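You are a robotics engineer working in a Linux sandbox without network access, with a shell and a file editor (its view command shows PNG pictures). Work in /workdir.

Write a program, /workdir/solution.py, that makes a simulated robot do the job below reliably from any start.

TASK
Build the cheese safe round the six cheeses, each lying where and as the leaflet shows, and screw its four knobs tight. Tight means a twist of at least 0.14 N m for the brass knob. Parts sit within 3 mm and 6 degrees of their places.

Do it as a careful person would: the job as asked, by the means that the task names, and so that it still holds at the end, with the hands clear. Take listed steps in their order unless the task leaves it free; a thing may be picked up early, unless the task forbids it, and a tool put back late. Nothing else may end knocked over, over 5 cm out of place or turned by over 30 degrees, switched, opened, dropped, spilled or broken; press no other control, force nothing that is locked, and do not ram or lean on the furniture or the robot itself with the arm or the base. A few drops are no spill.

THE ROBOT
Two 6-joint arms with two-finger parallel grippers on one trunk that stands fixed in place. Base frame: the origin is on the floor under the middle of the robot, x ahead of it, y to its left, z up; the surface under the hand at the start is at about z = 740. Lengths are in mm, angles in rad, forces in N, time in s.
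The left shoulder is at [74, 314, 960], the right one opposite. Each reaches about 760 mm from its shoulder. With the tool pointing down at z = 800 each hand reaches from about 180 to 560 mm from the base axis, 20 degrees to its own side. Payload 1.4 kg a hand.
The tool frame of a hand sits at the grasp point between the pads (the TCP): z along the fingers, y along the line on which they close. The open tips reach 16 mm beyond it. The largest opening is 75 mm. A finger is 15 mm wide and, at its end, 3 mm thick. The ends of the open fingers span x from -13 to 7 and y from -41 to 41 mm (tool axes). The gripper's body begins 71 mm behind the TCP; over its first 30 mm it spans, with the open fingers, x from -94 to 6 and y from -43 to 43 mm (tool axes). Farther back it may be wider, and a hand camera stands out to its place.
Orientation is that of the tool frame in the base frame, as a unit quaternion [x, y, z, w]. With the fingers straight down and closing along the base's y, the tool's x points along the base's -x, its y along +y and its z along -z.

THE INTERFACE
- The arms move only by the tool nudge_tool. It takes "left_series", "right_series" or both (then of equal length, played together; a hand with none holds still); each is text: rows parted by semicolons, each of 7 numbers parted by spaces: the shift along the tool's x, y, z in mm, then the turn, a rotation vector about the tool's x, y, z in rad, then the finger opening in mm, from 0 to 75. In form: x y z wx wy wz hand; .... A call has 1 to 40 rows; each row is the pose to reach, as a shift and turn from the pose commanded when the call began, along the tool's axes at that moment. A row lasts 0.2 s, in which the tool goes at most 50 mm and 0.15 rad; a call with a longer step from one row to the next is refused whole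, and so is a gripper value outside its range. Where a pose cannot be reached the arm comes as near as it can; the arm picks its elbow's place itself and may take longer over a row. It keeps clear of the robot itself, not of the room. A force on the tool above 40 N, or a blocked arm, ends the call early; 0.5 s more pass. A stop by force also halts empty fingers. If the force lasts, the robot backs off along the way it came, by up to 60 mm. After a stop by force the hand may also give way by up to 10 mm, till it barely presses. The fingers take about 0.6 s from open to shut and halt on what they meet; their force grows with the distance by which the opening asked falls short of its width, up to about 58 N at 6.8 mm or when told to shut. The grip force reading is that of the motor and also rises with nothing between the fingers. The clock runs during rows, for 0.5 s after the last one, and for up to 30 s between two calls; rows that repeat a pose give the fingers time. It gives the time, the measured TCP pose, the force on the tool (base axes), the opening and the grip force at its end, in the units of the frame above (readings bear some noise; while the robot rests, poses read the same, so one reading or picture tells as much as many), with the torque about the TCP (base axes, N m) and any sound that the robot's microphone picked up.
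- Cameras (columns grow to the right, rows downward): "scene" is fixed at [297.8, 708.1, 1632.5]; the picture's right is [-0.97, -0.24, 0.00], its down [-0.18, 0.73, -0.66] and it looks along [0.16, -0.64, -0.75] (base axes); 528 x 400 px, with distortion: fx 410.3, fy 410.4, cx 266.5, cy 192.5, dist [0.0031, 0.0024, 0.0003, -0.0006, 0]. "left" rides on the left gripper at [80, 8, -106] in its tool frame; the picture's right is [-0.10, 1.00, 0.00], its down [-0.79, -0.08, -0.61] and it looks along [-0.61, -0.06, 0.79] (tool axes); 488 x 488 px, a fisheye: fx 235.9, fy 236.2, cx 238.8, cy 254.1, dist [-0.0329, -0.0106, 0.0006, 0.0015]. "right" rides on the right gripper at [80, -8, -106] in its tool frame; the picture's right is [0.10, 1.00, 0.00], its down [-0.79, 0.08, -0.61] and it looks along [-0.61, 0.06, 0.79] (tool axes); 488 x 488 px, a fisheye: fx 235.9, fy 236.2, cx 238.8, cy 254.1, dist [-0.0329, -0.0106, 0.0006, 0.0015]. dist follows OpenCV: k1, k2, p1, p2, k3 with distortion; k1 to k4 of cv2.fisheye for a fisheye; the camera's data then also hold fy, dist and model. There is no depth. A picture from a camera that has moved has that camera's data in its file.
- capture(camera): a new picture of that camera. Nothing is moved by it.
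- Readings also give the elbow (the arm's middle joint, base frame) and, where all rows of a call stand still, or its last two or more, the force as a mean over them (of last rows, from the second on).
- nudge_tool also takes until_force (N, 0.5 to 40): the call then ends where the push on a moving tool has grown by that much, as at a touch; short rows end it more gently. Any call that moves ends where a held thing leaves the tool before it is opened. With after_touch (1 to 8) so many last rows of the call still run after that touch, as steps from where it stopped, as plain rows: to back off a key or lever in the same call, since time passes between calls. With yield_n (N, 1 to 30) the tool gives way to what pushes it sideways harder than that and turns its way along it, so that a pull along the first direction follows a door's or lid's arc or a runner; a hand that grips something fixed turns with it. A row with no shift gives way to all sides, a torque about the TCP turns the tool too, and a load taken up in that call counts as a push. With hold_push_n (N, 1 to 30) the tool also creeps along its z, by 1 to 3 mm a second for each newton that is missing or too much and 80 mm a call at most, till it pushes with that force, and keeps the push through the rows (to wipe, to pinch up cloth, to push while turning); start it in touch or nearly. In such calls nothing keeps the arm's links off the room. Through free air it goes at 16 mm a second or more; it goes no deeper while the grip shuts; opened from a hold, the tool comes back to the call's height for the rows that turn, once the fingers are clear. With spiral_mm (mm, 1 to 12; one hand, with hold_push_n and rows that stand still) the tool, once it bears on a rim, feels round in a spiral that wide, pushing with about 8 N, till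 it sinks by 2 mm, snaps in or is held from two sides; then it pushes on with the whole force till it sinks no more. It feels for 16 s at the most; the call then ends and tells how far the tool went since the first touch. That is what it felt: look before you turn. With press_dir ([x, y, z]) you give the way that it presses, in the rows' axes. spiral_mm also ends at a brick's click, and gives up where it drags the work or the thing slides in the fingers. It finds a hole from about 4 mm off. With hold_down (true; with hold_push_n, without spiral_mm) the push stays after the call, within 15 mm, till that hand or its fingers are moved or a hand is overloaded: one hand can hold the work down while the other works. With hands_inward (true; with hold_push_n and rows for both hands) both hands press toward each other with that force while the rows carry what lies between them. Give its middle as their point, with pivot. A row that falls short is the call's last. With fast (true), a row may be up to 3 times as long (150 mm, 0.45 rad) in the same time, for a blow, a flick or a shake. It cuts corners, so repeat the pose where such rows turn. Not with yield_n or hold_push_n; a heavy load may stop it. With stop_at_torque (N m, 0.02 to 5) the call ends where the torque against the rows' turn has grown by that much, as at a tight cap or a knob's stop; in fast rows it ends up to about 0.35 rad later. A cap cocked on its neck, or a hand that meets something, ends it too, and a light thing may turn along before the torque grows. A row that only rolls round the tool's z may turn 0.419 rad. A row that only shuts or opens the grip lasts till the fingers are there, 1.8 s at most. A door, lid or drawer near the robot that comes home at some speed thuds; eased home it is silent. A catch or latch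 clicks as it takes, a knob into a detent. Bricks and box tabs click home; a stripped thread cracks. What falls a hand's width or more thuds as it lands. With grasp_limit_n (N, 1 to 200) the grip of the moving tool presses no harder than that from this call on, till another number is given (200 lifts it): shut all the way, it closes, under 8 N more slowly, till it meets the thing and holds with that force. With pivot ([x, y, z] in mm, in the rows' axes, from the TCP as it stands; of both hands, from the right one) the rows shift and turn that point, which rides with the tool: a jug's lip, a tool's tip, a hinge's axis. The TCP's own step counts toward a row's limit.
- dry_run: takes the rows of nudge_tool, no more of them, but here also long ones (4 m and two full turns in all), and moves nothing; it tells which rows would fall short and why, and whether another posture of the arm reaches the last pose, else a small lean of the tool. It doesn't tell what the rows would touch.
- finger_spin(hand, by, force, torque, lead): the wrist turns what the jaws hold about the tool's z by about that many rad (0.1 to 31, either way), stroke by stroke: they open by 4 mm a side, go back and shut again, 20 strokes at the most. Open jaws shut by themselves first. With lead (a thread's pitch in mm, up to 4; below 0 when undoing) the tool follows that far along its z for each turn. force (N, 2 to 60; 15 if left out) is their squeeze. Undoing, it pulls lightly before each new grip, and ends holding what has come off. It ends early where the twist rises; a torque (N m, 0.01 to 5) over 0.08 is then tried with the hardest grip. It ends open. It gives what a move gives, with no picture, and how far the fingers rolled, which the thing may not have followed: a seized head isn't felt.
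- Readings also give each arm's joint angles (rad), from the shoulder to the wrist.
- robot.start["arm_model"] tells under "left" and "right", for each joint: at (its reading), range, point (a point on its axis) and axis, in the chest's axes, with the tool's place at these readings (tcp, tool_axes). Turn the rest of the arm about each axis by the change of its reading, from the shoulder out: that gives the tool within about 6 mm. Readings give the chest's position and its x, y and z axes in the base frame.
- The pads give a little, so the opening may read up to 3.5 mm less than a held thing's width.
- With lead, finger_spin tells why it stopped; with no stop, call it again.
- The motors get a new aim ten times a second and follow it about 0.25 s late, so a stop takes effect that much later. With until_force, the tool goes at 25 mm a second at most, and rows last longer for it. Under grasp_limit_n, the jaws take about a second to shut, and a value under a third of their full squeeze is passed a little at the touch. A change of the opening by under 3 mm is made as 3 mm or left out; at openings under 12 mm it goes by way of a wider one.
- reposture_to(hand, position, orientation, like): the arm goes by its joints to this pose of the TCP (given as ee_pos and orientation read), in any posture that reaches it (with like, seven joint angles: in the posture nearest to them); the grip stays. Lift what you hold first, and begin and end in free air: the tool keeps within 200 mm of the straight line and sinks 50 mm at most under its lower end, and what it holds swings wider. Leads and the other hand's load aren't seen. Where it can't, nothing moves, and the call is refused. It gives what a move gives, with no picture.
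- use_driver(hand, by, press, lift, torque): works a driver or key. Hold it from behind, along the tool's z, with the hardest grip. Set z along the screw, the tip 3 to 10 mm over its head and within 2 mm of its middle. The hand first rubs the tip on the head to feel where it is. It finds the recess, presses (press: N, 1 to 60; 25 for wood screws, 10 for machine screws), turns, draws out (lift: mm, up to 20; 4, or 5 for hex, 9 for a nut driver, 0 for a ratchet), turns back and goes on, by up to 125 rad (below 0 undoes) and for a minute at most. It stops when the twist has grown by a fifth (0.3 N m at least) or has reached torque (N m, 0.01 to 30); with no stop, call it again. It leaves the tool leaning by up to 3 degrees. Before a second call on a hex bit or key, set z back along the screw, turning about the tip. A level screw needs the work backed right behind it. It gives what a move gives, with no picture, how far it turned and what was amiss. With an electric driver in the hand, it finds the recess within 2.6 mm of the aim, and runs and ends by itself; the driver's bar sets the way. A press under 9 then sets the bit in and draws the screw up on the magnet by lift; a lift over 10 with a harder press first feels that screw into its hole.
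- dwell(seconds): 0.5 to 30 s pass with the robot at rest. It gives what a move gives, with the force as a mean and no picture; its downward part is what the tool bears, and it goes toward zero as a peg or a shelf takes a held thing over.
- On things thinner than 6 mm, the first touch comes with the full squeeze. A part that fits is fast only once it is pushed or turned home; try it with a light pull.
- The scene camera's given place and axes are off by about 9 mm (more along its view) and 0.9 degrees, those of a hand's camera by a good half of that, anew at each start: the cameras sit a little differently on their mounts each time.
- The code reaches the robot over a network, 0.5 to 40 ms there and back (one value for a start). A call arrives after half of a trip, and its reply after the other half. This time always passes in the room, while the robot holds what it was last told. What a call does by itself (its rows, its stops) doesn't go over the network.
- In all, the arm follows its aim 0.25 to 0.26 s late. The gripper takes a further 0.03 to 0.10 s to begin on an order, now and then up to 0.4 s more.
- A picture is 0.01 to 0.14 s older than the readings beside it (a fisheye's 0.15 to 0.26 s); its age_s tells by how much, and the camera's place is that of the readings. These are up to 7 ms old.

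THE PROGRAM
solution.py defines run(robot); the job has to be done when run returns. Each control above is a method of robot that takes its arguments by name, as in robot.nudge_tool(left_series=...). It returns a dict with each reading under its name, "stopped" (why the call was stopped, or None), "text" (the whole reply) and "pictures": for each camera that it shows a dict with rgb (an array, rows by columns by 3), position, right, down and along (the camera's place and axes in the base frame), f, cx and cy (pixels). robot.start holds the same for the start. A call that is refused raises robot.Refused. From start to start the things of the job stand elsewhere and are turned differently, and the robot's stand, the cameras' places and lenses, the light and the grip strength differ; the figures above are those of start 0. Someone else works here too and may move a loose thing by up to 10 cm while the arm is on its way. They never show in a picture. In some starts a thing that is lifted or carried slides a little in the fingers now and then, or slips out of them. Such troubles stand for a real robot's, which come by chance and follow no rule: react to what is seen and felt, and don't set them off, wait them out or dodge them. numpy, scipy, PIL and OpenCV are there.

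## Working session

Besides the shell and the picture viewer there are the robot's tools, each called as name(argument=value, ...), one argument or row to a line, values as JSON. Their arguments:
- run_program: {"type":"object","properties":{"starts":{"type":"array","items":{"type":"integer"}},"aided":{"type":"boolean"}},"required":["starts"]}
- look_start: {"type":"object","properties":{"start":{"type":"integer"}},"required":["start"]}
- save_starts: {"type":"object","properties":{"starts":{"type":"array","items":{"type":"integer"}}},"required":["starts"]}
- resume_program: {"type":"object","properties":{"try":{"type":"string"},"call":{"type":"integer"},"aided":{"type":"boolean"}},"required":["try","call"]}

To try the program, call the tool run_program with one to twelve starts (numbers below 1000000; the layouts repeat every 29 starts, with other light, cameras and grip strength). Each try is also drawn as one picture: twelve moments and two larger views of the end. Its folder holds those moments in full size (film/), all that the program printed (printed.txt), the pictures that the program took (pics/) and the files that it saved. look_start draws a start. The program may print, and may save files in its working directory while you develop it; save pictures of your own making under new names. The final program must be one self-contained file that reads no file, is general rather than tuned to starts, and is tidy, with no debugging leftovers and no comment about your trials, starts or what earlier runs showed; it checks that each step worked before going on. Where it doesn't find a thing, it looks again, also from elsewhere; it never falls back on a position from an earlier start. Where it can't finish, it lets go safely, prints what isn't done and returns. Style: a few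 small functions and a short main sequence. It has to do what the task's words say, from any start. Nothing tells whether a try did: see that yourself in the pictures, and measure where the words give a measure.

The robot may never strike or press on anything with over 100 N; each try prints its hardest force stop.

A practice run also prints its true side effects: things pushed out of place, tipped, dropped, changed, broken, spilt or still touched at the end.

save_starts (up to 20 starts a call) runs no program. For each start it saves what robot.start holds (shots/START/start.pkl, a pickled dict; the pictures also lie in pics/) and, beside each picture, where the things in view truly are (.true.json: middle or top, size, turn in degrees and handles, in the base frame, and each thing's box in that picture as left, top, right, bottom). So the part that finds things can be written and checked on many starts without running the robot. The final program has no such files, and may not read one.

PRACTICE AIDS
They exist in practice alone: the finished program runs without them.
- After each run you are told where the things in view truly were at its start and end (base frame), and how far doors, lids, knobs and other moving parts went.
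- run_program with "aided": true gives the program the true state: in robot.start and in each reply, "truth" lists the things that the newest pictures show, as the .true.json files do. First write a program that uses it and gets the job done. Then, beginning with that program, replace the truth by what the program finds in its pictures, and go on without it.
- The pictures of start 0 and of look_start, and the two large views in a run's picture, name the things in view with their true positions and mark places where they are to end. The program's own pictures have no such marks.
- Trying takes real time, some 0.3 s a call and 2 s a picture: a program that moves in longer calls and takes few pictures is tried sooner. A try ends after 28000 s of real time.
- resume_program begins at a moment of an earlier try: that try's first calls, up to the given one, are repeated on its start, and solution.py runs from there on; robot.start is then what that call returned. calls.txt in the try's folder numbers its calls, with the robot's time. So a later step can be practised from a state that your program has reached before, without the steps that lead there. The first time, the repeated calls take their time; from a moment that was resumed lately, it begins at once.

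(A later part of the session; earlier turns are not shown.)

```bash
cd /workdir && sed -n 1,270p src/h_main.py
```

```text
# ---------------------------------------------------------------- bringing the base and the panels within reach

PLACES = {  # in the base's frame, in the leaflet's order
    "pyramid": [flat(0, 0, BASE_TOP)], "white": [flat(-52, 0, BASE_TOP)], "yellow": [flat(52, 0, BASE_TOP)],
    "shelf": [flat(0, 0, BASE_TOP)], "heart": [flat(-52, 0, BASE_TOP + SHELF_TOP)],
    "log": [flat(0, 0, BASE_TOP + SHELF_TOP)], "square": [flat(52, 0, BASE_TOP + SHELF_TOP)],
    "post": [flat(*corner, BASE_TOP, k * np.pi / 2) for k, corner in enumerate(CORNERS)],
    "short": [flat(x, 0, BASE_TOP, np.pi / 2) for x in (-100, 100)], "long": [flat(0, y, BASE_TOP) for y in (-75, 75)],
    "roof": [flat(0, 0, BASE_TOP + POST_HEIGHT)],
    "knob": [flat(*corner, BASE_TOP + POST_HEIGHT + ROOF_THICK) for corner in CORNERS]}


def least_sum(cost):
    """For costs by thing and place, the least total and the thing that it gives to each place."""
    orders = np.array(list(itertools.permutations(range(len(cost)))))
    totals = cost[orders, np.arange(len(cost))].sum(1)
    return totals.min(0), orders[totals.argmin(0)]


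def building_cost(job, kind, sites):
    """For each site of the base, what it would cost to bring the things of a kind to their places."""
    cost = np.full((len(PLACES[kind]),) * 2 + (len(sites),), 60.0)
    for arm in job.arms:
        take = np.array([taking(arm, kind, thing.pose()) for thing in job.all(kind)])
        leave = np.array([np.min([leaving(arm, kind, (sites @ T)[:, None]) for T in alike(kind, place)[:4]], 0) for place in PLACES[kind]])
        cost = np.minimum(cost, (np.minimum(take, DETOUR + 2 * GRASPS[kind].cost)[:, None, None] + leave).min(-1))
    return least_sum(cost)[0]


def room_for(job, *movers):
    """How far each cell of the grid lies from the things on the table that stay where they are."""
    return distances(~covered([t for t in job.on_table() if t not in movers]))


def in_the_way(room, thing, goals):
    """Whether a thing would come too near to another as it slides to each goal."""
    ways = np.array([[between(thing.pose(), goal, t) for t in np.linspace(0.15, 1, 7)] for goal in goals])
    return least_distance(room, thing, ways).min(1) < np.clip(least_distance(room, thing, thing.pose()) - 3, 2, 9)


def choose_site(job, gain):
    """Where on the table the safe is easiest to build; the base's present pose, unless another is clearly better."""
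    base, start, room = job.base, job.base.pose(), room_for(job, job.base, *job.all(*SMALL))
    sites = np.array([flat(x, y, TABLE, turn * DEG) for x in range(330, 560, 14) for y in range(-220, 130, 18)
                      for turn in np.arange(-90, 91, 15) + 15 * round(yaw_of(start) / DEG / 15)])
    sites = sites[(least_distance(distances(job.table), base, sites) > 5) & (least_distance(room, base, sites) > 15)]
    sites = np.array([start, *sites])
    cost = 100.0 * in_the_way(room, base, sites) + 60 / np.maximum(least_distance(room, base, sites), 1)
    cost[1:] += [gain + np.dot(gap(start, site), (0.01, 3)) for site in sites[1:]]
    short = shifted(sites, 8 * EX * (np.arange(len(sites)) > 0)[:, None])  # a pull may end a little short
    cost += sum(np.maximum(building_cost(job, kind, sites), building_cost(job, kind, short)) for kind in PANELS)
    cost += building_cost(job, "post", sites)
    for place in PLACES["knob"]:
        cost += np.min([600 / np.maximum(stroke_angles(arm, sites @ place).max(-1), 10) for arm in job.arms], 0)
    note("site", brief(start), cost[0], "->", brief(sites[cost.argmin()]), cost.min(), len(sites))
    return sites[cost.argmin()]


def pinch_wall(job, arm, thing, g):
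    """Sinks one finger into a socket or slot, and pinches the wall beside it."""
    grasps = GRASPS[thing.kind]
    hover(job, arm, thing, g)
    arm.line(shifted(thing.pose() @ grasps.pick[g], 15 * EZ))
    observe(arm, *thing.with_riders())
    arm.settle(shifted(thing.pose() @ grasps.pick[g], 12 * EZ), 0.5, 4)
    arm.nudge(-14.5 * EZ, step=3)
    note("  in socket", *arm.miss(thing.pose() @ grasps.pick[g]), arm.lag())
    if arm.miss(thing.pose() @ grasps.pick[g])[0][2] < -4:
        raise Trouble("a finger missed its hole in the " + thing.kind)
    for force in (6, 18, 60 if thing is job.base else 25):
        arm.grip(force)
    note("  grip", arm.width, arm.lag())
    if abs(arm.width - grasps.width[g]) > 4:
        raise Trouble("the fingers missed the wall of the " + thing.kind)


def haul(holds, start, goal, drag):
    """Moves the hands on a thing in stages; they make up for how far the pull bends them, and bear down a little."""
    ways = {arm: unit(((goal - start) @ hold)[:3, 3] * (1, 1, 0)) for arm, hold in holds.items()}
    pulls = dict.fromkeys(holds, drag)
    for part in (*np.linspace(0, 1, int(max(gap(start, goal) / np.r_[35, 0.12])) + 2)[1:], 1, 1):
        tools = {arm: between(start, goal, part) @ hold for arm, hold in holds.items()}
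        aims = {arm: arm.aim_for(T, pulls[arm] * ways[arm] - 5 * EZ) for arm, T in tools.items()}
        play({arm: [between(arm.aim, aim, t) for t in eased(6)] for arm, aim in aims.items()})
        pulls = {arm: np.clip(pulls[arm] + 0.25 * arm.miss(T)[0] @ ways[arm], 0, 3 * drag) for arm, T in tools.items()}
        note("  hauled", part, *[(round(pulls[arm], 1), *arm.miss(between(start, goal, part) @ hold), arm.reply[arm.hand + "_wrist_force"], arm.width) for arm, hold in holds.items()])
    play({arm: [between(arm.aim, arm.aim_for(pose(arm.pose()[:3, 3], (goal @ hold)[:3, :3])), t) for t in eased(4)]
          for arm, hold in holds.items()})


def slide(job, thing, walls, goal):
    """Slides a thing over the table, as far toward a goal as the hands keep their pinch on its walls."""
    for arm, g in walls.items():
        pinch_wall(job, arm, thing, g)
    holds, sigma = {arm: inv(thing.pose()) @ arm.pose() for arm in walls}, lying(4, 2)
    try:
        haul(holds, thing.pose(), goal, 6.0 if thing is job.base else 1.5)
    except Trouble as trouble:
        print("The %s stopped short: %s" % (thing.kind, trouble))
        sigma = lying(10, 5)
    poses = [arm.pose() @ inv(holds[arm]) for arm in [arm for arm in holds if arm.width > 8] or holds]
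    T = between(poses[0], poses[-1], 0.5)
    thing.put(None, flat(*T[:2, 3], TABLE, yaw_of(T)), sigma)
    for arm, g in walls.items():
        arm.open(GRASPS[thing.kind].width[g] + 6)
    for arm in walls:
        arm.line(retreat(arm, shifted(arm.pose(), 10 * EZ), 40))
    thing.known = min([observe(arm, *thing.with_riders()) for arm in walls]) > 0.4
    note("  slid to", brief(thing.pose()), brief(goal), brief(T))


def plan_pull(job, site):
    """A wall for each hand, and the pose up to which they can pull the base toward its site."""
    grasps, terrain = GRASPS["base"], job.terrain(job.base, *job.all(*SMALL))
    way = np.array([between(job.base.pose(), site, t) for t in np.linspace(0, 1, 6)])
    tools = way[:, None] @ grasps.pick
    left, right = (np.maximum.accumulate(awkwardness(arm, tools, 22, 12, terrain) + grasps.cost) for arm in job.arms)
    for k in range(len(way) - 1, 0, -1):
        cost = left[k][:, None] + right[k]
        for pair in zip(*np.unravel_index(np.argsort(cost, None)[:np.isfinite(cost).sum()], cost.shape)):
            balls = [np.array([arm_balls(arm, arm.joints_for(tools[n, g])) for n in (0, k)]) for arm, g in zip(job.arms, pair)]
            if np.linalg.norm(balls[0][:, None] - balls[1][:, :, None], axis=3).min() > 125:
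                note("PULL", k, pair, cost[pair])
                return dict(zip(job.arms, pair)), way[k]
    return plan_tow(job, site, terrain)


def plan_tow(job, site, terrain):
    """A short pull by one hand, which can only draw the base toward the socket that it holds."""
    grasps, start = GRASPS["base"], job.base.pose()
    goals = np.array([start @ pose(45 * unit(apply(tool, 12 * EZ) * (1, 1, 0))) for tool in grasps.pick])
    cost = np.array([sum(awkwardness(arm, T @ grasps.pick, 22, 12, terrain) for T in (start, goals)) for arm in job.arms])
    cost += grasps.cost + np.linalg.norm((goals - site)[:, :2, 3], axis=1) / 5
    cost[:, in_the_way(room_for(job, job.base, *job.all(*SMALL)), job.base, goals)] = np.inf
    k, g = np.unravel_index(cost.argmin(), cost.shape)
    if np.isinf(cost[k, g]):
        raise Trouble("the base is out of reach")
    note("PULL tow", k, g, cost[k, g])
    return {job.arms[k]: g}, goals[g]


def lanes(job, thing, walls, goals):
    """What a sliding thing and the hands on it sweep, with a margin; and the part of that which they draw near to."""
    way = np.array([between(A, B, t) for A, B in zip([thing.pose(), *goals], goals) for t in np.linspace(0, 1, 10)])
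    swept = np.any([covered([thing], T) for T in way], 0)
    hands = placed(hand_cloud(22), way[:10, None] @ GRASPS[thing.kind].pick[list(walls.values())]).reshape(-1, 3)
    swept[cells(hands[hands[:, 2] < TABLE + 52])] = True
    near = distances(~swept)
    return near < 24, near < np.minimum(15, distances(~covered([thing])) - 3)


def goals_of(job, kind):
    return np.concatenate([alike(kind, job.site @ place) for place in PLACES[kind]])


def can_take(job, thing, *without):
    terrain = job.terrain(thing, *without)
    return any(np.isfinite(taking(arm, thing.kind, thing.pose(), terrain)).any() for arm in job.arms)


def make_room(job, thing):
    """Sets neighbours of a thing aside, if they leave the hands no way to it."""
    def far(other):
        return other.shape.distance(apply(inv(other.pose()), thing.pose()[None, :3, 3]))[0]
    near = sorted((t for t in job.all(*PLACES) if t is not thing and t.parent is not job.base), key=far)[:5]
    for blockers in itertools.chain(*(itertools.combinations(near, n) for n in range(5))):
        if can_take(job, thing, *blockers):
            for other in sorted(blockers, key=lambda t: t.pose()[0, 3]):
                if other.parent is job.rack:
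                    turn_rack(job, other)
                set_aside(job, other, goals_of(job, other.kind), np.linalg.norm(GRID - thing.pose()[:2, 3], axis=2) < 200)
            return


def clear_away(job, thing, lane, way):
    if thing.parent is None and (covered([thing]) & way).any():
        make_room(job, thing)
        set_aside(job, thing, goals_of(job, thing.kind), lane)


def clear_and_slide(job, thing, small, walls, *goals):
    """Clears the small things from the way through all the goals, and slides a thing to the first."""
    for other in sorted(small, key=lambda t: t.pose()[0, 3]):
        persist(job, clear_away, other, *lanes(job, thing, walls, goals))
    checkpoint(job, "cleared")
    for arm in job.arms:
        job.park(arm)
    slide(job, thing, walls, goals[0])


def pull_base(job, gain):
    """Pulls the base toward where the arms reach all round it; tells whether it was there already."""
    job.site = choose_site(job, gain)
    if gap(job.site, job.base.pose())[0] == 0:
        return True
    clear_and_slide(job, job.base, job.all(*SMALL), *plan_pull(job, job.site), job.site)
    return False


def rack_places(job, wanted, room):
    """Poses for the rack, its present one first, and how ill each suits its panels and the table's tidiness."""
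    rack, start = job.rack, job.rack.pose()
    shifts = np.vstack([(0, 0), *(disc(far, n=12) for far in (16, 34, 56, 80))])
    poses = np.array([start] + [shifted(job.rack_home @ flat(0, 0, 0, turn * DEG), (x, y, 0))
                                for x, y in shifts for turn in range(-60, 61, 10)])
    astray = np.array([max(gap(job.rack_home, T) / np.r_[42, 25 * DEG]) for T in poses])
    cost = 4.0 * (astray > 1) if wanted else 50 * (astray > 1) + 3 * astray
    cost[1:] += [3 + np.dot(gap(start, T), (0.02, 2)) for T in poses[1:]] + 100 * in_the_way(room, rack, poses[1:])
    for panel in job.all(*PANELS):
        if panel.parent is rack:
            cost += np.minimum(taking(job.left, panel.kind, poses @ panel.local()).min(1), 50 if panel is wanted else 5)
    return poses, cost


def turn_rack(job, wanted=None):
    """Slides the rack if a panel is hard to take, or, with none wanted, back near its first place; tells if it did."""
    if wanted and taking(job.left, wanted.kind, wanted.pose()).min() < 4:
        return False
    rack, small = job.rack, [t for t in job.all(*SMALL) if t.parent is None and can_take(job, t)]
    poses, cost = rack_places(job, wanted, room_for(job, rack, *small))
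    panels, around = job.terrain(rack, *small), job.terrain(*rack.with_riders(), *small)
    entries, best = [taking(arm, rack.kind, poses[0], panels) for arm in job.arms], Move(cost[0], None, None, None)
    for k in np.argsort(cost):
        way = np.array([between(poses[0], poses[k], t) for t in (0.25, 0.5, 0.75, 1)])
        for arm, entry in zip(job.arms, entries):
            usable = np.flatnonzero(cost[k] + 0.3 * entry < best.cost)
            if len(usable):
                total = cost[k] + 0.3 * (entry[usable] + leaving(arm, rack.kind, way[:, None], usable, around, 15).max(0))
                best = min(best, Move(total.min(), arm, usable[total.argmin()], poses[k]), key=lambda move: move.cost)
    note("RACK", cost[0], best.cost, *([brief(inv(job.rack_home) @ best.goal)[[0, 1, 5]].round(), best.arm.hand[0], round(GRASPS[rack.kind].pick[best.grasp, 0, 3]), round(np.arcsin(GRASPS[rack.kind].pick[best.grasp, 2, 1]) / DEG)] if best.arm else []))
    if best.arm:
        clear_and_slide(job, rack, small, {best.arm: best.grasp}, best.goal)
    return bool(best.arm)


# ---------------------------------------------------------------- building

DEPTH = {"post": TENON, "short": POST_HEIGHT, "long": POST_HEIGHT, "roof": STUD, "knob": STUD - ROOF_THICK}
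PLAY = {"post": spread(0.8, 0.8, 0.3, 0.6, 0.6, 2), "short": spread(1, 0.6, 0.3, 0.5, 0.2, 0.5),
        "long": spread(1, 0.6, 0.3, 0.5, 0.2, 0.4), "roof": lying(1, 0.5), "knob": spread(1, 1, 1, 1, 1, 0)}
THREAD = 6.0  # how high a knob sits on its stud before it is turned
PROBES = [(0, 0), (0, 0)] + [r * np.array([np.cos(a), np.sin(a)]) for r, n in ((1.3, 6), (2.6, 10))
                             for a in np.arange(n) * 2 * np.pi / n]


def guides_of(job, kind, local):
    """The posts along which a part slides to its place."""
    reach = {"post": 0, "knob": 20, "roof": 150}.get(kind, 110)
    return [p for p in job.all("post") if p.parent is job.base and np.linalg.norm((p.local() - local)[:2, 3]) < reach]


def mouth(job, local, guides):
    """A place on the base, shifted and turned as the tops of the guiding posts lean."""
    if not guides:
        return job.base.pose() @ local
    tops = np.array([apply(post.local(), POST_HEIGHT * EZ)[:2] for post in guides])
    there, here = tops @ (1, 1j), (np.sign(tops) * CORNERS[2]) @ (1, 1j)
    turn = np.angle(np.sum((there - there.mean()) * np.conj(here - here.mean())))
    shift = there.mean() - here.mean() * np.exp(1j * turn)
    return job.base.pose() @ flat(shift.real, shift.imag, 0, turn) @ local


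def waiting_place(job, arm, goal):
    """A place over a goal from which the camera sees it, and where the held part can't meet the shelf or a stud."""
    kind, tool = arm.held.kind, holding(arm, goal)
    asides = {"post": [8 * unit((goal - job.base.pose())[:3, 3] * (1, 1, 0))], "knob": [0 * EZ],
              "roof": [far * unit(tool[:3, 0] * (1, 1, 0)) for far in (80, 40, 0)]}.get(kind, [18 * goal[:3, 1], -18 * goal[:3, 1]])
    places = np.array([shifted(goal, aside + (DEPTH[kind] + 16) * EZ) for aside in asides])
```

```bash
cd /workdir && sed -n 271,520p src/h_main.py; cat src/x2.py src/x3.py src/x_log.py; cat go.sh build.sh
```

```text
    return places[np.minimum(arm.reach(places @ inv(arm.held.local())), 0.06 if kind == "roof" else 1).argmax()]


def feel_stud(job, knob, top):
    """Learns from a knob's resting on its stud how far from the camera it is held, which pictures tell poorly."""
    knob.loosen(spread(0.3, 0, 1.5, 0, 0, 0))
    foot = knob.pose()[:3, 3]
    job.belief.learn(np.r_[EZ, np.cross(foot, EZ)] @ (knob.jacobian() - job.base.jacobian()), top - foot[2], 0.25)


def enter(job, arm, local):
    """Feels the held part into the mouth of its socket, grooves or holes, with a look at each try."""
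    thing, depth, guides = arm.held, DEPTH[arm.held.kind], guides_of(job, arm.held.kind, local)
    job.go(arm, holding(arm, waiting_place(job, arm, mouth(job, local, guides))))
    for post in guides:
        post.loosen(0.5 * PLAY["post"])
    check_hold(arm, job.base)
    note("  over", brief(inv(mouth(job, local, guides)) @ thing.pose()))
    if thing is job.roof or thing.kind in PANELS:
        arm.line(holding(arm, mouth(job, local, guides), depth + 14))
    arm.nudge(*arm.miss(holding(arm, mouth(job, local, guides), depth + 4)), step=8)
    check_hold(arm, job.base)
    for x, y in PROBES:
        arm.settle(holding(arm, shifted(mouth(job, local, guides), (x, y, 0)), depth + 2.5), 0.5)
        note("  try", x, y, brief(inv(mouth(job, local, guides)) @ thing.pose()))
        arm.nudge(-8.5 * EZ, step=2)
        lag = arm.lag()
        check_hold(arm, job.base)
        note("   ->", brief(inv(mouth(job, local, guides)) @ thing.pose()), lag)
        if (thing.pose() - job.base.pose() @ local)[2, 3] < depth - 3.8:
            return
        if thing.kind == "knob" and lag[2] < -4.5:
            feel_stud(job, thing, (job.base.pose() @ local)[2, 3] + depth)
        arm.nudge(8.5 * EZ)
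    raise Trouble("the %s won't go in" % thing.kind)


def plug(job, arm, local):
    """Puts the held part into its place and lowers it till it bears."""
    thing, rest = arm.held, THREAD * (arm.held.kind == "knob")
    enter(job, arm, local)
    goal = shifted(job.base.pose() @ local, rest * EZ)
    for n in range(13):
        height = (thing.pose() - goal)[2, 3]
        if height > 10 and arm.lag()[2] > -5:
            arm.line(holding(arm, goal, max(height - (12 if n == 0 else 35), 4)), 7)
            if n == 0 and thing.kind in PANELS and (check_hold(arm, job.base) < 0.45 or gap(thing.pose(), goal)[1] > 3 * DEG):
                raise Trouble("a corner of the panel has missed its groove")
        elif height > -1.5 and arm.lag()[2] > (-2.5 if height < 2 else -7):
            arm.nudge(-2.5 * EZ)
    check_hold(arm, job.base)
    note("  home", brief(inv(goal) @ thing.pose()), arm.lag())
    if (thing.pose() - goal)[2, 3] > 3:
        raise Trouble("the %s sticks on its way down" % thing.kind)
    release(arm, job.base, shifted(local, rest * EZ), PLAY[thing.kind])


def sits(job, thing, place, slack=0.0):
    """Whether a thing is in a place; what is plugged in is held there by its fit."""
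    if not thing.known or thing.parent is not job.base:
        return False
    shift, turn = min((gap(thing.local(), T) for T in alike(thing.kind, place)), key=lambda miss: miss[1])
    return shift < 12 if thing.kind in DEPTH else shift < 2 + slack and (turn < (3.5 + slack) * DEG or TURNS.get(thing.kind) == 12)


def left_to_do(job, kind, slack=0.0):
    """The things of a kind that are not in a place, and the places that are not filled."""
    return ([t for t in job.all(kind) if not any(sits(job, t, T, slack) for T in PLACES[kind])],
            [T for T in PLACES[kind] if not any(sits(job, t, T, slack) for t in job.all(kind))])


def next_move(job, kind):
    """Pairs the things of a kind with their places, and tells which to move first, where to and how."""
    things, places = left_to_do(job, kind)
    moves = [[plan_move(job, thing, alike(kind, job.base.pose() @ T)) for T in places] for thing in things]
    order = least_sum(np.minimum([[move.cost for move in row] for row in moves], DETOUR + 3))[1]

    def urgency(option):
        thing, place, move = option
        near, far = (np.linalg.norm(T[:2, 3] - (60, 300)) for T in (thing.pose(), job.base.pose() @ place))
        return (near if kind in PANELS else 1000 * (move.cost > DETOUR + 3) - far) - 2000 * (thing.parent is None)
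    return min(((things[i], places[j], moves[i][j]) for j, i in enumerate(order)), key=urgency)


def install(job, kind):
    """Brings one more thing of a kind to its place; by way of the table, if no grasp suits both ends."""
    thing, place, move = next_move(job, kind)
    if (thing.parent is job.rack and turn_rack(job, thing)) or move.arm is None:
        make_room(job, thing)
        move = plan_move(job, thing, alike(kind, job.base.pose() @ place))
    for detours in range(2):
        if move.cost > (DETOUR + 3 if thing.parent is not job.base and not detours else 40):
            set_aside(job, thing, alike(kind, job.base.pose() @ place))
            move = plan_move(job, thing, alike(kind, job.base.pose() @ place))
    local = min(alike(kind, place), key=lambda T: gap(job.base.pose() @ T, move.goal)[1]) if move.arm else None
    arm = pick(job, move, thing)
    for attempt in range(2):
        try:
            return plug(job, arm, local) if kind in DEPTH else lay(job, arm, job.base, local)
        except Trouble as trouble:
            note("trouble", trouble)
            draw_back(job, arm)
            if attempt or not arm.held or not job.base.known:
                raise


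def inspect(job, kinds):
    """Measures from two sides where the things of these kinds lie."""
    things = job.all(*kinds)
    for thing in things:
        thing.loosen(lying(0.6, 1))
    for arm in view(job, apply(job.base.pose(), PLACES[kinds[0]][0][2, 3] * EZ), 2, 150):
        picture = arm.look()
        match_up(picture, *[t for t in job.base.with_riders() if t not in things], *arm.parts)
        for thing in things:
            match_up(picture, thing)
        snap(picture, job.base.with_riders())
    note("  inspected", *[(t.kind, brief(t.local())[[0, 1, 5]]) for t in job.all(*kinds)])


def place_all(job, kinds):
    """Brings all things of these kinds to their places, and sets right what has come to lie askew."""
    def undone():
        return [kind for kind in kinds if left_to_do(job, kind, slack)[0]]
    for slack in [0] * len(job.all(*kinds)) + [0, 0.2, 0.4, 0.6, 0.8, 0.8, 0.8, 1]:
        if not undone() and kinds[0] in CHEESES:
            persist(job, inspect, kinds)
        if not undone():
            return
        if slack < 1:
            persist(job, install, undone()[0])
    raise Hopeless("the %s won't sit in its place" % undone()[0])


# ---------------------------------------------------------------- the knobs

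STROKES = np.array([[pinch((0, 0, 13), yaw, tilt) for yaw in range(360, -360, -10)] for tilt in range(-20, 41, 10)])
TIGHT = 0.19  # N m, with a margin over the 0.14 asked for


def can_turn(arm, tools):
    return np.minimum(arm.reach(tools), arm.reach(above(tools, 30)) + 0.05) > 0.1


def stroke_angles(arm, places):
    """For each tilt of the hand, the longest stroke round a knob in degrees, less a little for the tilt."""
    free, run, longest = can_turn(arm, places[..., None, None, :, :] @ STROKES), 0, 0
    for k in range(free.shape[-1]):
        run = (run + 10) * free[..., k]
        longest = np.maximum(longest, run)
    return np.minimum(longest - 10, 220) - np.abs(np.arange(-20, 41, 10))


def plan_stroke(job, place):
    """The arm and the run of tool poses that turn a knob farthest in one stroke."""
    arm = max(job.arms, key=lambda arm: stroke_angles(arm, place).max())
    tools = place @ STROKES[stroke_angles(arm, place).argmax()]
    stops = np.flatnonzero(np.r_[True, ~can_turn(arm, tools), True])
    k = np.diff(stops).argmax()
    if stops[k + 1] - stops[k] < 6:
        raise Trouble("a knob is out of reach")
    return arm, tools[stops[k]:stops[k + 1] - 1]


def wrench(arm, path):
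    """Turns the knob on slowly with a full grip, and tells the twist that it bears."""
    arm.grip(55)
    play({arm: [fk(arm.side, q) for q in np.linspace(path[0], path[1], 4)]})
    twists = []
    for k in (1, 2, 3):
        arm.follow(path[k:k + 2], 0.5)
        twists.append(arm.reply[arm.hand + "_moment"][2])
    return twists


def screw(job, knob):
    """Screws a knob down stroke by stroke till it is tight; the pads slip before the thread could strip."""
    seat = min(PLACES["knob"], key=lambda T: gap(T, knob.local())[0])
    arm, tools = plan_stroke(job, flat(*knob.pose()[:2, 3], (job.base.pose() @ seat)[2, 3]))
    note("SCREW", arm.hand, len(tools) * 10 - 10, np.arccos(-tools[0][2, 2]) / DEG)
    job.make_way(arm)
    arm.opening, before = 33.0, knob.pose()
    for T in (tools[-1], tools[0]):
        job.go(arm, retreat(arm, T, 30))
        observe(arm, knob, *[t for t in job.base.with_riders() if t is not knob])
    path = np.array([arm.joints_for(T) for T in shifted(tools, (knob.pose() - before)[:3, 3] * (1, 1, 0))])
    arm.glide(fk(arm.side, path[0]))
    for stroke in range(int(3600 / (10 * len(path) - 10)) + 2):
        arm.grip(FORCE["knob"])
        if abs(arm.width - 21) > 3:
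            raise Trouble("the fingers missed a knob")
        snug = arm.follow(path, 2, stop_at_torque=0.15)
        k = np.linalg.norm(path - arm.q, axis=1).argmin()
        note("  stroke", stroke, k, snug, arm.width, arm.reply[arm.hand + "_moment"][2], arm.lag())
        arm.open(33)
        arm.follow(np.vstack([ik(arm.side, arm.aim), path[k::-1]]), 2)
        if snug:
            twists = wrench(arm, path)
            note("  twists", twists, "after turns", (stroke * (len(path) - 1) + k) / 36)
            arm.open(33)
            arm.follow(path[4::-1], 2)
            if np.median(twists) > TIGHT:
                knob.put(job.base, flat(*knob.local()[:2, 3], seat[2, 3]), spread(1, 1, 3, 1, 1, 0))
                arm.line(retreat(arm, arm.pose(), 35))
                observe(arm, knob, job.roof)
                note("  knob at", brief(inv(seat) @ knob.local()))
                return
    raise Trouble("a knob doesn't come tight")


# ---------------------------------------------------------------- the job

def bring_base(job):
    job.rack_home = persist(job, lambda job: job.rack.pose())
    for gain in (4, 8, 8, 12, 20):
        if persist(job, pull_base, gain):
            return


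def build(job):
    for kinds in (CHEESES[:3], ["shelf"], CHEESES[3:], ["post"], ["short"], ["long"], ["roof"], ["knob"]):
        place_all(job, kinds)
        if "long" in kinds and persist(job, turn_rack):
            persist(job, turn_rack)
        checkpoint(job, kinds[-1])
    for knob in job.all("knob"):
        persist(job, screw, knob)


def stand_clear(job):
    """Sets down what the hands hold and parks them."""
    for arm in job.arms:
        try:
            draw_back(job, arm)
            if arm.held:
                put_down(job, arm)
            job.park(arm)
        except Trouble as trouble:
            print("The %s hand could not be parked: %s" % (arm.hand, trouble))


def run(robot):
    job = Job(robot)
    survey(job)
    try:
        bring_base(job)
        build(job)
    except Hopeless as trouble:
        print("Not done:", trouble)
    stand_clear(job)
def experiment(robot, job):
    stage = json.load(open("/workdir/tmp/conf.json")).get("load", "ck_none.pkl").split("ck_")[-1][:-4]
    if job is None:
        job = Job(robot); survey(job); checkpoint(job, "survey")
    for arm in job.arms:
        arm.robot = robot; arm.__dict__.setdefault("blocked", []); arm.reply = robot.start if stage != "none" else arm.reply
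    job.__dict__.setdefault("rack", job.things[4])
    job.site = job.base.pose(); job.__dict__.setdefault("rack_home", job.rack.pose())
    try:
        if stage in ("none", "survey", "cleared"):
            bring_base(job); checkpoint(job, "based")
        build(job)
        note("ALL DONE")
    except Hopeless as trouble:
        note("NOT DONE", trouble); checkpoint(job, "failed")
    stand_clear(job)
    for t in job.things:
        if t.parent is job.base: note("final", t.kind, brief(t.local()))
def experiment(robot, job):
    job = Job(robot); survey(job); checkpoint(job, "survey")
    job.site = job.base.pose(); job.rack_home = job.rack.pose()
    for thing in job.all("short") + job.all("long"):
        turn_rack(job, thing) and turn_rack(job, thing)
        set_aside(job, thing, goals_of(job, thing.kind), np.linalg.norm(GRID - job.rack.pose()[:2, 3], axis=2) < 220)
    turn_rack(job) and turn_rack(job)
    stand_clear(job)


import pickle, time, os, io, json
class Spy:
    def __init__(s, robot, n=0): s.r, s.start, s.Refused, s.log, s.n = robot, robot.start, robot.Refused, [robot.start], n
    def __getattr__(s, name):
        def call(**kw):
            s.n += 1
            r = getattr(s.r, name)(**kw); k = dict(r, call=name, args=kw, n=s.n)
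            k.pop("pictures", None)
            if "t" in r: Spy.t = r["t"]
            if r.get("stopped") or "out of reach" in r.get("text", ""): note("!!", r.get("stopped"), [l for l in r["text"].split("\n") if "reach" in l])
            s.log.append(k); s.last = r; return r
        return call
Spy.t, Spy.robot = 0, None
T0 = time.time()
np.set_printoptions(precision=2, suppress=True, linewidth=200)
def note(*a):
    with open("notes.txt", "a") as f:
        f.write("[%4d %5.0f] " % (Spy.robot.n, Spy.t) + " ".join(str(round(float(x), 2) if isinstance(x, (float, np.floating)) else x) for x in a) + "\n")
Picture.__getstate__ = lambda s: {k: v for k, v in s.__dict__.items() if k != "rgb"}
Picture.__setstate__ = lambda s, d: s.__dict__.update(d, rgb=cv2.GaussianBlur(d["raw"].astype(np.float32), (0, 0), 0.6))
class Dump(pickle.Pickler):
    def persistent_id(s, o):
        if isinstance(o, Spy): return "robot"
        if isinstance(o, dict) and "left_ee_pos" in o and "pictures" in o: return "start"
        if isinstance(o, Shape): return "shape:" + next(k for k, v in SHAPES.items() if v is o)
        if isinstance(o, type) and globals().get(o.__name__) is o and o.__module__ == Spy.__module__: return "class:" + o.__name__
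class Load(pickle.Unpickler):
    def persistent_load(s, k):
        return Spy.robot if k == "robot" else getattr(Spy.robot, "start", None) if k == "start" else SHAPES[k[6:]] if k.startswith("shape:") else globals()[k[6:]]
def checkpoint(job, name):
    import gzip
    with gzip.open("ck_%s.pkl" % name, "wb", 1) as f: Dump(f).dump((Spy.robot.n, job))
    note("CHECKPOINT", name)
def restore(path):
    import gzip
    n, job = Load(gzip.open(path, "rb")).load()
    if Spy.robot: Spy.robot.n = n
    job.map_room(job.table)
    for arm in job.arms:
        if not hasattr(arm, "trim"):
            b = job.belief; arm.trim = b.add((1.5, 1.5, 1.5)); i = np.arange(len(b.mean)); f = arm.foot.index.start
            i[f:f + 3], i[arm.trim] = i[arm.trim].copy(), i[f:f + 3].copy(); b.mean, b.cov = b.mean[i], b.cov[np.ix_(i, i)]
    return job
def snap(picture, bodies):
    os.makedirs("snaps", exist_ok=True)
    rows = []
    for b, (i, s) in visible_edges(picture, bodies, True).items():
        uv, nrm, J = edge_geometry(picture, b, i); o, w = search_edges(picture, uv, nrm, s, np.full(len(i), .7))
        rows.append((b.kind, uv.astype(np.float32), w.astype(np.float16)))
    pickle.dump((cv2.imencode(".jpg", picture.raw[..., ::-1], [1, 95])[1], rows), open("snaps/%04d.pkl" % Spy.robot.n, "wb"))
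def brief(T):
    return np.append(T[:3, 3], rotvec(T[:3, :3]) / DEG).round(1)
def run(robot):
    conf = json.load(open("/workdir/tmp/conf.json"))
    Spy.robot = robot = Spy(robot)
    try:
        job = restore(conf["load"]) if conf.get("load") else None
        experiment(robot, job)
    except Exception:
        import traceback; note(traceback.format_exc())
    finally:
        pickle.dump(robot.log[1:], open("log.pkl", "wb")); note("real time", time.time() - T0, "cpu", time.process_time(), "MB", __import__("resource").getrusage(0).ru_maxrss // 1024)
def print(*a): note("PRINT", *a) if not str(a[0]).startswith("Trouble") else 0
#!/bin/bash
# usage: go.sh experiment [run checkpoint [start]]
cd /workdir; ./build.sh $1 >/dev/null
if [ -n "$2" ]; then d=$(ls -d runs/$(printf %03d $2)_start${4:-*}); echo "{\"load\": \"/workdir/$d/ck_$3.pkl\"}" > tmp/conf.json; echo $d $(grep "CHECKPOINT $3\$" $d/notes.txt); else echo '{}' > tmp/conf.json; fi
#!/bin/bash
# usage: build.sh [experiment file]
cd /workdir
if [ -n "$1" ]; then cat src/[a-h]_*.py src/x_log.py src/$1.py > solution.py; else cat src/[a-h]_*.py > solution.py; fi
python -c "import ast;ast.parse(open('solution.py').read())"; wc -l solution.py
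```

```bash
cd /workdir && cat ed.py rp.py sv.py fake.py; cat rep.sh show.sh; wc dev.py fake2.py
```

```text
def sub(f,*pairs):
    f='/workdir/src/'+[x for x in __import__('os').listdir('/workdir/src') if x.startswith(f)][0]; s=open(f).read()
    for a,b in zip(pairs[::2],pairs[1::2]):
        assert a in s,(f,a); s=s.replace(a,b)
    open(f,'w').write(s)
def cut(f,a,b,new):
    f='/workdir/src/'+[x for x in __import__('os').listdir('/workdir/src') if x.startswith(f)][0]; s=open(f).read()
    i=s.index(a); j=s.index(b,i) if b else len(s); open(f,'w').write(s[:i]+new+s[j:])
"""Replay helpers: pictures and readings of a run"""
from dev import *
import study2
class Replay:
    def __init__(s,run,start,name):
        s.job=ck(run,name,start); s.L={r['n']:r for r in log(run,start)}; s.P={r['n']:(last,f) for r,last,f in study2.pictures(run,start)}
    def at(s,n):
        while 'left_width' not in s.L[n]: n-=1
        for a in s.job.arms: a.read(s.L[n])
    def pic(s,n):
        last,f=s.P[n]; arm=s.job.left if 'left' in os.path.basename(f) else s.job.right
        s.at(n); return take(arm,study2.load(f),last[arm.hand+'_width'])
    def truth(s,n,name): return [t for t in study2.things(s.L[n]) if name in t['name']]
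"""Offline survey from a run's logged calls: python sv.py run starts"""
from dev import *
import study2
class Tape:
    class Refused(Exception): pass
    def __init__(s,run,st):
        s.start=start(st%29) if st<29 else None
        s.L=log(run,st); s.P={r['n']:f for r,last,f in study2.pictures(run,st)}; s.k=0; s.n=0
    def nudge_tool(s,**kw):
        r=s.L[s.k]; s.k+=1; s.n=s.k; assert r['call']=='nudge_tool'; return r
    def capture(s,camera):
        r=s.L[s.k]; s.k+=1; s.n=s.k; return {'pictures':{camera:study2.load(s.P[r['n']])}}
def pictures(run,st):
    job=Job(Tape(run,st)); sweep(job.left, parking(job.left))
    right,left=list(overview(job.right)),list(overview(job.left)); return job,right,left
if __name__=='__main__':
    import dev
    for st in map(int,sys.argv[2].split(',')):
        job,right,left=pictures(int(sys.argv[1]),st)
        for own in (right,left):
            m=best_fit(own[0].recall(), own[0].arm.parts, 12, 0.8); a=own[0].arm
            print(st,a.hand,'fingers',round(m,2),job.belief.mean[a.camera.index]/spread(1,1,1,1,1,1))
"""Offline dry run of the planning with perfect arms: python fake.py run start [checkpoint]"""
import dev,sys,time
from dev import *
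G=vars(dev); LOG=[]
class R:
    class Refused(Exception): pass
def play(moves,rest=1,**o):
    for arm,aims in moves.items():
        last=arm.aim
        for T in aims:
            d,a=gap(last,T); last=T
            assert d<=(150 if o.get('fast') else 50) and a<=(.45 if o.get('fast') else .15),(d,a)
            if leeway(ik(arm.side,T))<-.01 or gap(fk(arm.side,ik(arm.side,T)),T)[0]>1: raise Trouble('FAKE out of reach %.2f'%leeway(ik(arm.side,T)))
        G['simt']+=.2*(len(aims)+rest)+.5
        arm.aim=aims[-1]; w=arm.opening or getattr(arm,'want',21)
        arm.set_reading(ik(arm.side,arm.aim),w); arm.reply={arm.hand+'_moment':[0,0,.3],arm.hand+'_grip_force':0,arm.hand+'_wrist_force':[0,0,0]}
    if 'stop_at_torque' in o: G['simt']+=100; return True
    return False
def observe(arm,thing,*o): return .8
real_reach=dev.hover
def hover(job,arm,thing,g):
    real_reach(job,arm,thing,g); arm.want=8 if thing.kind in PANELS and GRASPS[thing.kind].width[g]<13 else GRASPS[thing.kind].width[g]
real_screw=dev.screw
def screw(job,knob):
    for a in job.arms: a.want=21
    real_screw(job,knob)
def note(*a):
    if str(a[0]).split()[0] in('PICK','TROUBLE','trouble','site','PULL','RACK','SCREW','NOT','SEARCH'): LOG.append(' '.join(str(round(float(x),1) if isinstance(x,(float,np.floating)) else x) for x in a))
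Arm.look=lambda s:None
G.update(match_up=lambda *a:.8,snap=lambda *a:0,STIFFNESS=1e9,check_hold=lambda *a:.8,play=play,observe=observe,hover=hover,screw=screw,note=note,checkpoint=lambda *a:0,print=lambda *a:0,simt=0,search=lambda job:0)
def dry(run,s,name='survey'):
    job=ck(run,name,s); LOG.clear(); G['simt']=0; t=time.time()
    job.__dict__.setdefault("rack", job.things[4])
    for a in job.arms: a.robot=R; a.__dict__.setdefault('blocked',[])
    for th in job.missing(): print('missing',th.kind); job.things.remove(th)
    try:
        if name=='survey': dev.bring_base(job)
        dev.build(job); dev.stand_clear(job); res='ok'
    except Hopeless as e: res='FAILED %s'%e
    picks=[l.split() for l in LOG if l.startswith('PICK')]
    print(s,res,'picks',len(picks),'sim %d cpu %d'%(G['simt'],time.time()-t),[l for l in LOG if l.startswith(('site','PULL'))],[l[5:] for l in LOG if l.startswith(('RACK','SCREW'))],sorted({l for l in LOG if l.lower().startswith('trouble')}),flush=True)
    return job
if __name__=='__main__':
    for s in sys.argv[2].split(','):
        dry(int(sys.argv[1]),int(s))
        if len(sys.argv)>3: print('\n'.join(LOG))
#!/bin/bash
# usage: rep.sh run  -> short report of each start
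for d in /workdir/runs/$(printf %03d $1)_start${2:-*}; do echo "== $(basename $d): picks $(grep -c PICK $d/notes.txt) pecks $(grep -c '  try' $d/notes.txt) $(grep 'real time' $d/notes.txt | cut -c1-60)"; grep -E "TROUBLE|trouble|!!|DONE|MISSING \[.+\]|Traceback|Error|SEARCH|PRINT" $d/notes.txt | cut -c1-${W:-150} | head -${N:-14}; done
#!/bin/bash
# show.sh run start from to
awk -v a=$3 -v b=$4 '{n=substr($0,2,4)+0} n>=a && n<=b' /workdir/runs/$(printf %03d $1)_start$2/notes.txt | grep -vE "offers|aim anew|hauled" | sed 's/finger. [0-9./]* //g' | cut -c1-${W:-150}
  97  369 6355 dev.py
  33  128 1768 fake2.py
 130  497 8123 total
```

```bash
cd /workdir && cat dev.py | cut -c1-220; cat fake2.py | cut -c1-200; ls runs | tail -30; df -h /workdir | tail -1
```

```text
import glob, pickle, json, os, sys, time
from tools import montage
for f in sorted(glob.glob('/workdir/src/[a-h]_*.py')): exec(compile(open(f).read(),f,'exec'))
np.set_printoptions(precision=2,suppress=True,linewidth=170)
def start(s): return pickle.load(open('/workdir/shots/%d/start.pkl'%s,'rb'))
def log(run,s='*'): return pickle.load(open(glob.glob('/workdir/runs/%03d_start%s/log.pkl'%(run,s))[0],'rb'))
def cam_pose(p): return pose(p["position"], np.column_stack([p["right"], p["down"], p["along"]]))
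def truth(s):
    T=[]
    for f in glob.glob('/workdir/shots/%d/pics/*.true.json'%(s%29)):
        for t in json.load(open(f))['things']:
            if not any(u['name']==t['name'] and np.linalg.norm(np.subtract(u['centre'],t['centre']))<3 for u in T): T.append(t)
    return T
def reading(r,h):
    T=fk(SIDE[h],np.delete(r[h+'_joint angles'],2)); T[:3,3]=r[h+'_ee_pos']; return T
def world(r):
    b=Belief(); arms={}
    for h in SIDE:
        T=reading(r,h); arms[h]=Linkage(b,SIDE[h],ik(SIDE[h],T),inv(T)@cam_pose(r['pictures'][h]))
    return b,arms
def take(arm,p,w=75.0):
    arm.set_reading(ik(arm.side,cam_pose(p)@inv(arm.mount)),w); return Picture(p,arm)
def overlay(pic,bodies,scale=3,box=None,found=True):
    im=(255*(pic.raw[...,::-1]/255.)**.75).astype(np.uint8)
    if box is None: box=(0,0,488,488)
    x0,y0,x1,y1=box
    im=cv2.resize(im[y0:y1,x0:x1],None,fx=scale,fy=scale,interpolation=cv2.INTER_CUBIC)
    for b,(i,s) in visible_edges(pic,bodies).items():
        uv,n,J=edge_geometry(pic,b,i); o,w=search_edges(pic,uv,n,s,np.full(len(i),.7))
        for p,ww in zip(uv,w):
            cv2.circle(im,tuple((((p-(x0,y0)+.5)*scale-.5)*16).astype(int)),16 if scale<5 else 24,(0,255,0) if ww>.5 else (0,0,255),-1,cv2.LINE_AA,4)
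    return im[::-1,::-1].copy()
def crop(pic,body,bodies=None,size=480):
    uv=pic.project(apply(inv(pic.arm.camera.pose())@body.pose(),body.shape.points)); c=(uv.min(0)+uv.max(0))/2; r=int(min(243,(uv.max(0)-uv.min(0)).max()/2+6))
    c=np.clip(c,r,488-r).astype(int)
    im=overlay(pic,bodies or [body],size/(2*r),(c[0]-r,c[1]-r,c[0]+r,c[1]+r)); return cv2.resize(im,(size,size))
KIND={'short gauze panel':'short','marble base':'base','wooden roof':'roof','round white cheese':'white','log cheese':'log','slatted shelf':'shelf','heart cheese':'heart','long gauze panel':'long','grooved post':'post','
def true_pose(t):
    k=KIND[t['name']]; return flat(*t['centre'][:2],t['foot_top_z'][0]+(TENON if k=='post' else 0),t['yaw']*DEG)
def from_truth(b,T):
    for t in T:
        k=KIND[t['name']]; b.things.append(Frame(b,k).put(None,true_pose(t),lying(.6,.5) if k not in('post','short','long') else spread(.6,.6,1.5,.5,.5,.5)))
    for k,ns in (('post rack',('post',)),('panel rack',('short','long'))):
        P=[t.pose() for t in b.things if t.kind in ns]
        if len(P)==4: b.things.append(Frame(b,k).put(None,flat(*np.mean(P,0)[:2,3],TABLE,yaw_of(P[0])),lying(1,.6)))
def shots(L):
    last=L[0]
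    for r in L:
        if 'left_width' in r: last=r
        for h,p in r.get('pictures',{}).items():
            if h in SIDE: yield h,p,last
def retake(arms,h,p,last):
    for o in SIDE:
        if o!=h: arms[o].set_reading(ik(SIDE[o],reading(last,o)),last[o+'_width'])
    return take(arms[h],p,last[h+'_width'])
def pixel_rays(pic,uv):
    d=(uv-pic.centre)/pic.focal; r=np.linalg.norm(d,axis=-1)+1e-9; t=r.copy()
    for _ in range(6): t=r/np.polyval([*pic.dist[::-1],1],t*t)
    return np.concatenate([d*(np.sin(t)/r)[...,None],np.cos(t)[...,None]],-1)
def paint_samples(pic):
    uv=np.stack(np.meshgrid(np.arange(0,488,2.),np.arange(0,340,2.)),-1); C=pic.arm.camera.pose()
    R=pixel_rays(pic,uv).reshape(-1,3)@C[:3,:3].T; d,p,u=cast_rays(pic,R); X=C[:3,3]+R*d[:,None]
    code=(p*3+np.where(u>.9,0,np.where(abs(u)<.35,1,2))).reshape(uv.shape[:2]).astype(np.uint8); k=np.ones((3,3),np.uint8)
    ok=((cv2.erode(code,k)==cv2.dilate(code,k))&pic.shows(uv)).ravel()&(d<600)&((p!=0)|((X[:,0]>330)&(X[:,0]<700)&(X[:,1]>-550)&(X[:,1]<450)))
    return code.ravel()[ok],tone(pic.rgb[:340:2,::2]).reshape(-1,3)[ok]
def log(run,s='*'):
    L=pickle.load(open(glob.glob('/workdir/runs/%03d_start%s/log.pkl'%(run,s))[0],'rb'))
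    for r in L:
        for p in r.get('pictures',{}).values():
            if p['rgb'].ndim<3: p['rgb']=cv2.imdecode(p['rgb'],1)
    return L
exec(compile(open('/workdir/src/x_log.py').read(),'x_log','exec'))
del print; sys.tracebacklimit=-4 if 0 else 8
def note(*a):
    if "offers" not in str(a[0]) or os.environ.get("V"): print(*[round(float(x), 2) if isinstance(x, (float, np.floating)) else x for x in a])
def rdir(run,s='*'): return glob.glob('/workdir/runs/%03d_start%s'%(run,s))[0]
def ck(run,name,s='*'): return restore(rdir(run,s)+'/ck_%s.pkl'%name)
def snaps(run,ns,s='*',cols=3,size=520,kinds=None,dots=True,half=None):
    ims=[]
    for n in ns:
        j,rows=pickle.load(open(rdir(run,s)+'/snaps/%04d.pkl'%n,'rb')); im=(255*(cv2.imdecode(j,1)/255.)**.7).astype(np.uint8)
        sel=[r[1] for r in rows if (r[0] in kinds if kinds else not r[0].startswith('finger'))] or [np.array([[0,0],[487,487.]])]
        uv=np.vstack(sel); c=(uv.min(0)+uv.max(0))/2; r=half or int(min(243,(uv.max(0)-uv.min(0)).max()/2+25)); c=np.clip(c,r,488-r).astype(int); k=size/(2*r)
        im=cv2.resize(im[c[1]-r:c[1]+r,c[0]-r:c[0]+r],(size,size),interpolation=cv2.INTER_CUBIC)
        for kind,uv,w in rows*dots:
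            for p,ww in zip(uv,w): cv2.circle(im,tuple((((p-c+r+.5)*k-.5)*16).astype(int)),18,(0,255,0) if ww>.5 else (0,0,255),-1,cv2.LINE_AA,4)
        ims.append(im[::-1,::-1].copy())
    montage(ims,cols,labels=ns)
def plan_view(job,k=.6):
    im=np.where(job.table[...,None],(90,60,40),(20,20,20)).astype(np.uint8); im=cv2.resize(im,None,fx=3*k,fy=3*k,interpolation=0)
    for t in sorted([t for t in job.things if t.known],key=lambda t:t.pose()[2,3]+t.shape.high[2]):
        P=cv2.convexHull(((apply(t.pose(),t.shape.cloud)[:,1::-1]-GRID[0,0,::-1])*k).astype(np.int32)); cv2.polylines(im,[P],True,(255,255,255),1)
    im=im[::-1,::-1].copy()
    for t in job.things:
        if t.known and t.kind in SMALL:
            p=(t.pose()[1::-1,3]-GRID[0,0,::-1])*k; cv2.putText(im,t.kind[:2],(int(im.shape[1]-p[0]-7),int(im.shape[0]-p[1]+3)),0,.35,(0,255,255),1)
    return im
"""Dry run of the panels alone on true layouts"""
from fake import *
import fake
def truthjob(s):
    job=ck(36,'survey',0); T=truth(s); used=set()
    for a in job.arms: a.robot=R
    for t in T:
        k=KIND[t['name']]
        if k in('post','short','long'): continue
        job.all(k)[0].put(None,shifted(true_pose(t),(-7,0,0)),lying(1,1))
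    for rack,ns in ((job.things[3],('post',)),(job.rack,('short','long'))):
        P=[true_pose(t) for t in T if KIND[t['name']] in ns]; c=np.mean(P,0)[:2,3]; yaw=yaw_of(P[0])
        if len(ns)>1 and (P[-1]-P[0])[:2,3]@(-np.sin(yaw),np.cos(yaw))<0: yaw+=np.pi
        rack.put(None,flat(c[0]-7,c[1],TABLE,yaw),lying(1,1))
    for k in job.all('knob'): job.things.remove(k)
    x,y=np.moveaxis(GRID,2,0); job.map_room((x>270)&(x<850)&(np.abs(y+50)<600))
    return job
if __name__=='__main__':
  for s in (range(int(sys.argv[1][1:]),29,2) if sys.argv[1][0]=='h' else map(int,sys.argv[1].split(','))):
    job=truthjob(s); LOG.clear(); t=time.time()
    for k in job.all(*CHEESES,'shelf'): job.things.remove(k)
    job.site=dev.choose_site(job,4); job.base.put(None,job.site,lying(1,1)); job.rack_home=job.rack.pose()
    for p,T in zip(job.all('post'),PLACES['post']): p.put(job.base,T,lying(1,1))
    try:
        dev.place_all(job,['short']); dev.place_all(job,['long']); dev.turn_rack(job); res='ok'
    except Hopeless as e: res='FAILED'
    out=[]
    for l in LOG:
        w=l.split()
        if w[0]=='PICK': out.append(w[1][0]+w[2])
        elif w[0]=='RACK' and w[1]!=w[2]: out.append('R'+' '.join(w[3:]))
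        elif w[0].lower()=='trouble' and l not in out: out.append(l)
    print(s,res,'%d s'%(time.time()-t),' | '.join(out)[:330],'END',np.round(gap(job.rack.pose(),job.rack_home)/np.r_[1,DEG]),flush=True)
034_start5
035_start0
035_start10
035_start13
035_start20
035_start23
035_start5
036_start0
036_start10
036_start13
036_start20
036_start23
036_start5
037_start10
038_start10
038_start18
038_start3
039_start10
039_start3
040_start10
040_start3
041_start18
041_start23
041_start3
042_start0
042_start10
042_start21
042_start23
042_start3
042_start6
/dev/vda        252G  3.1G   79G   4% /
```

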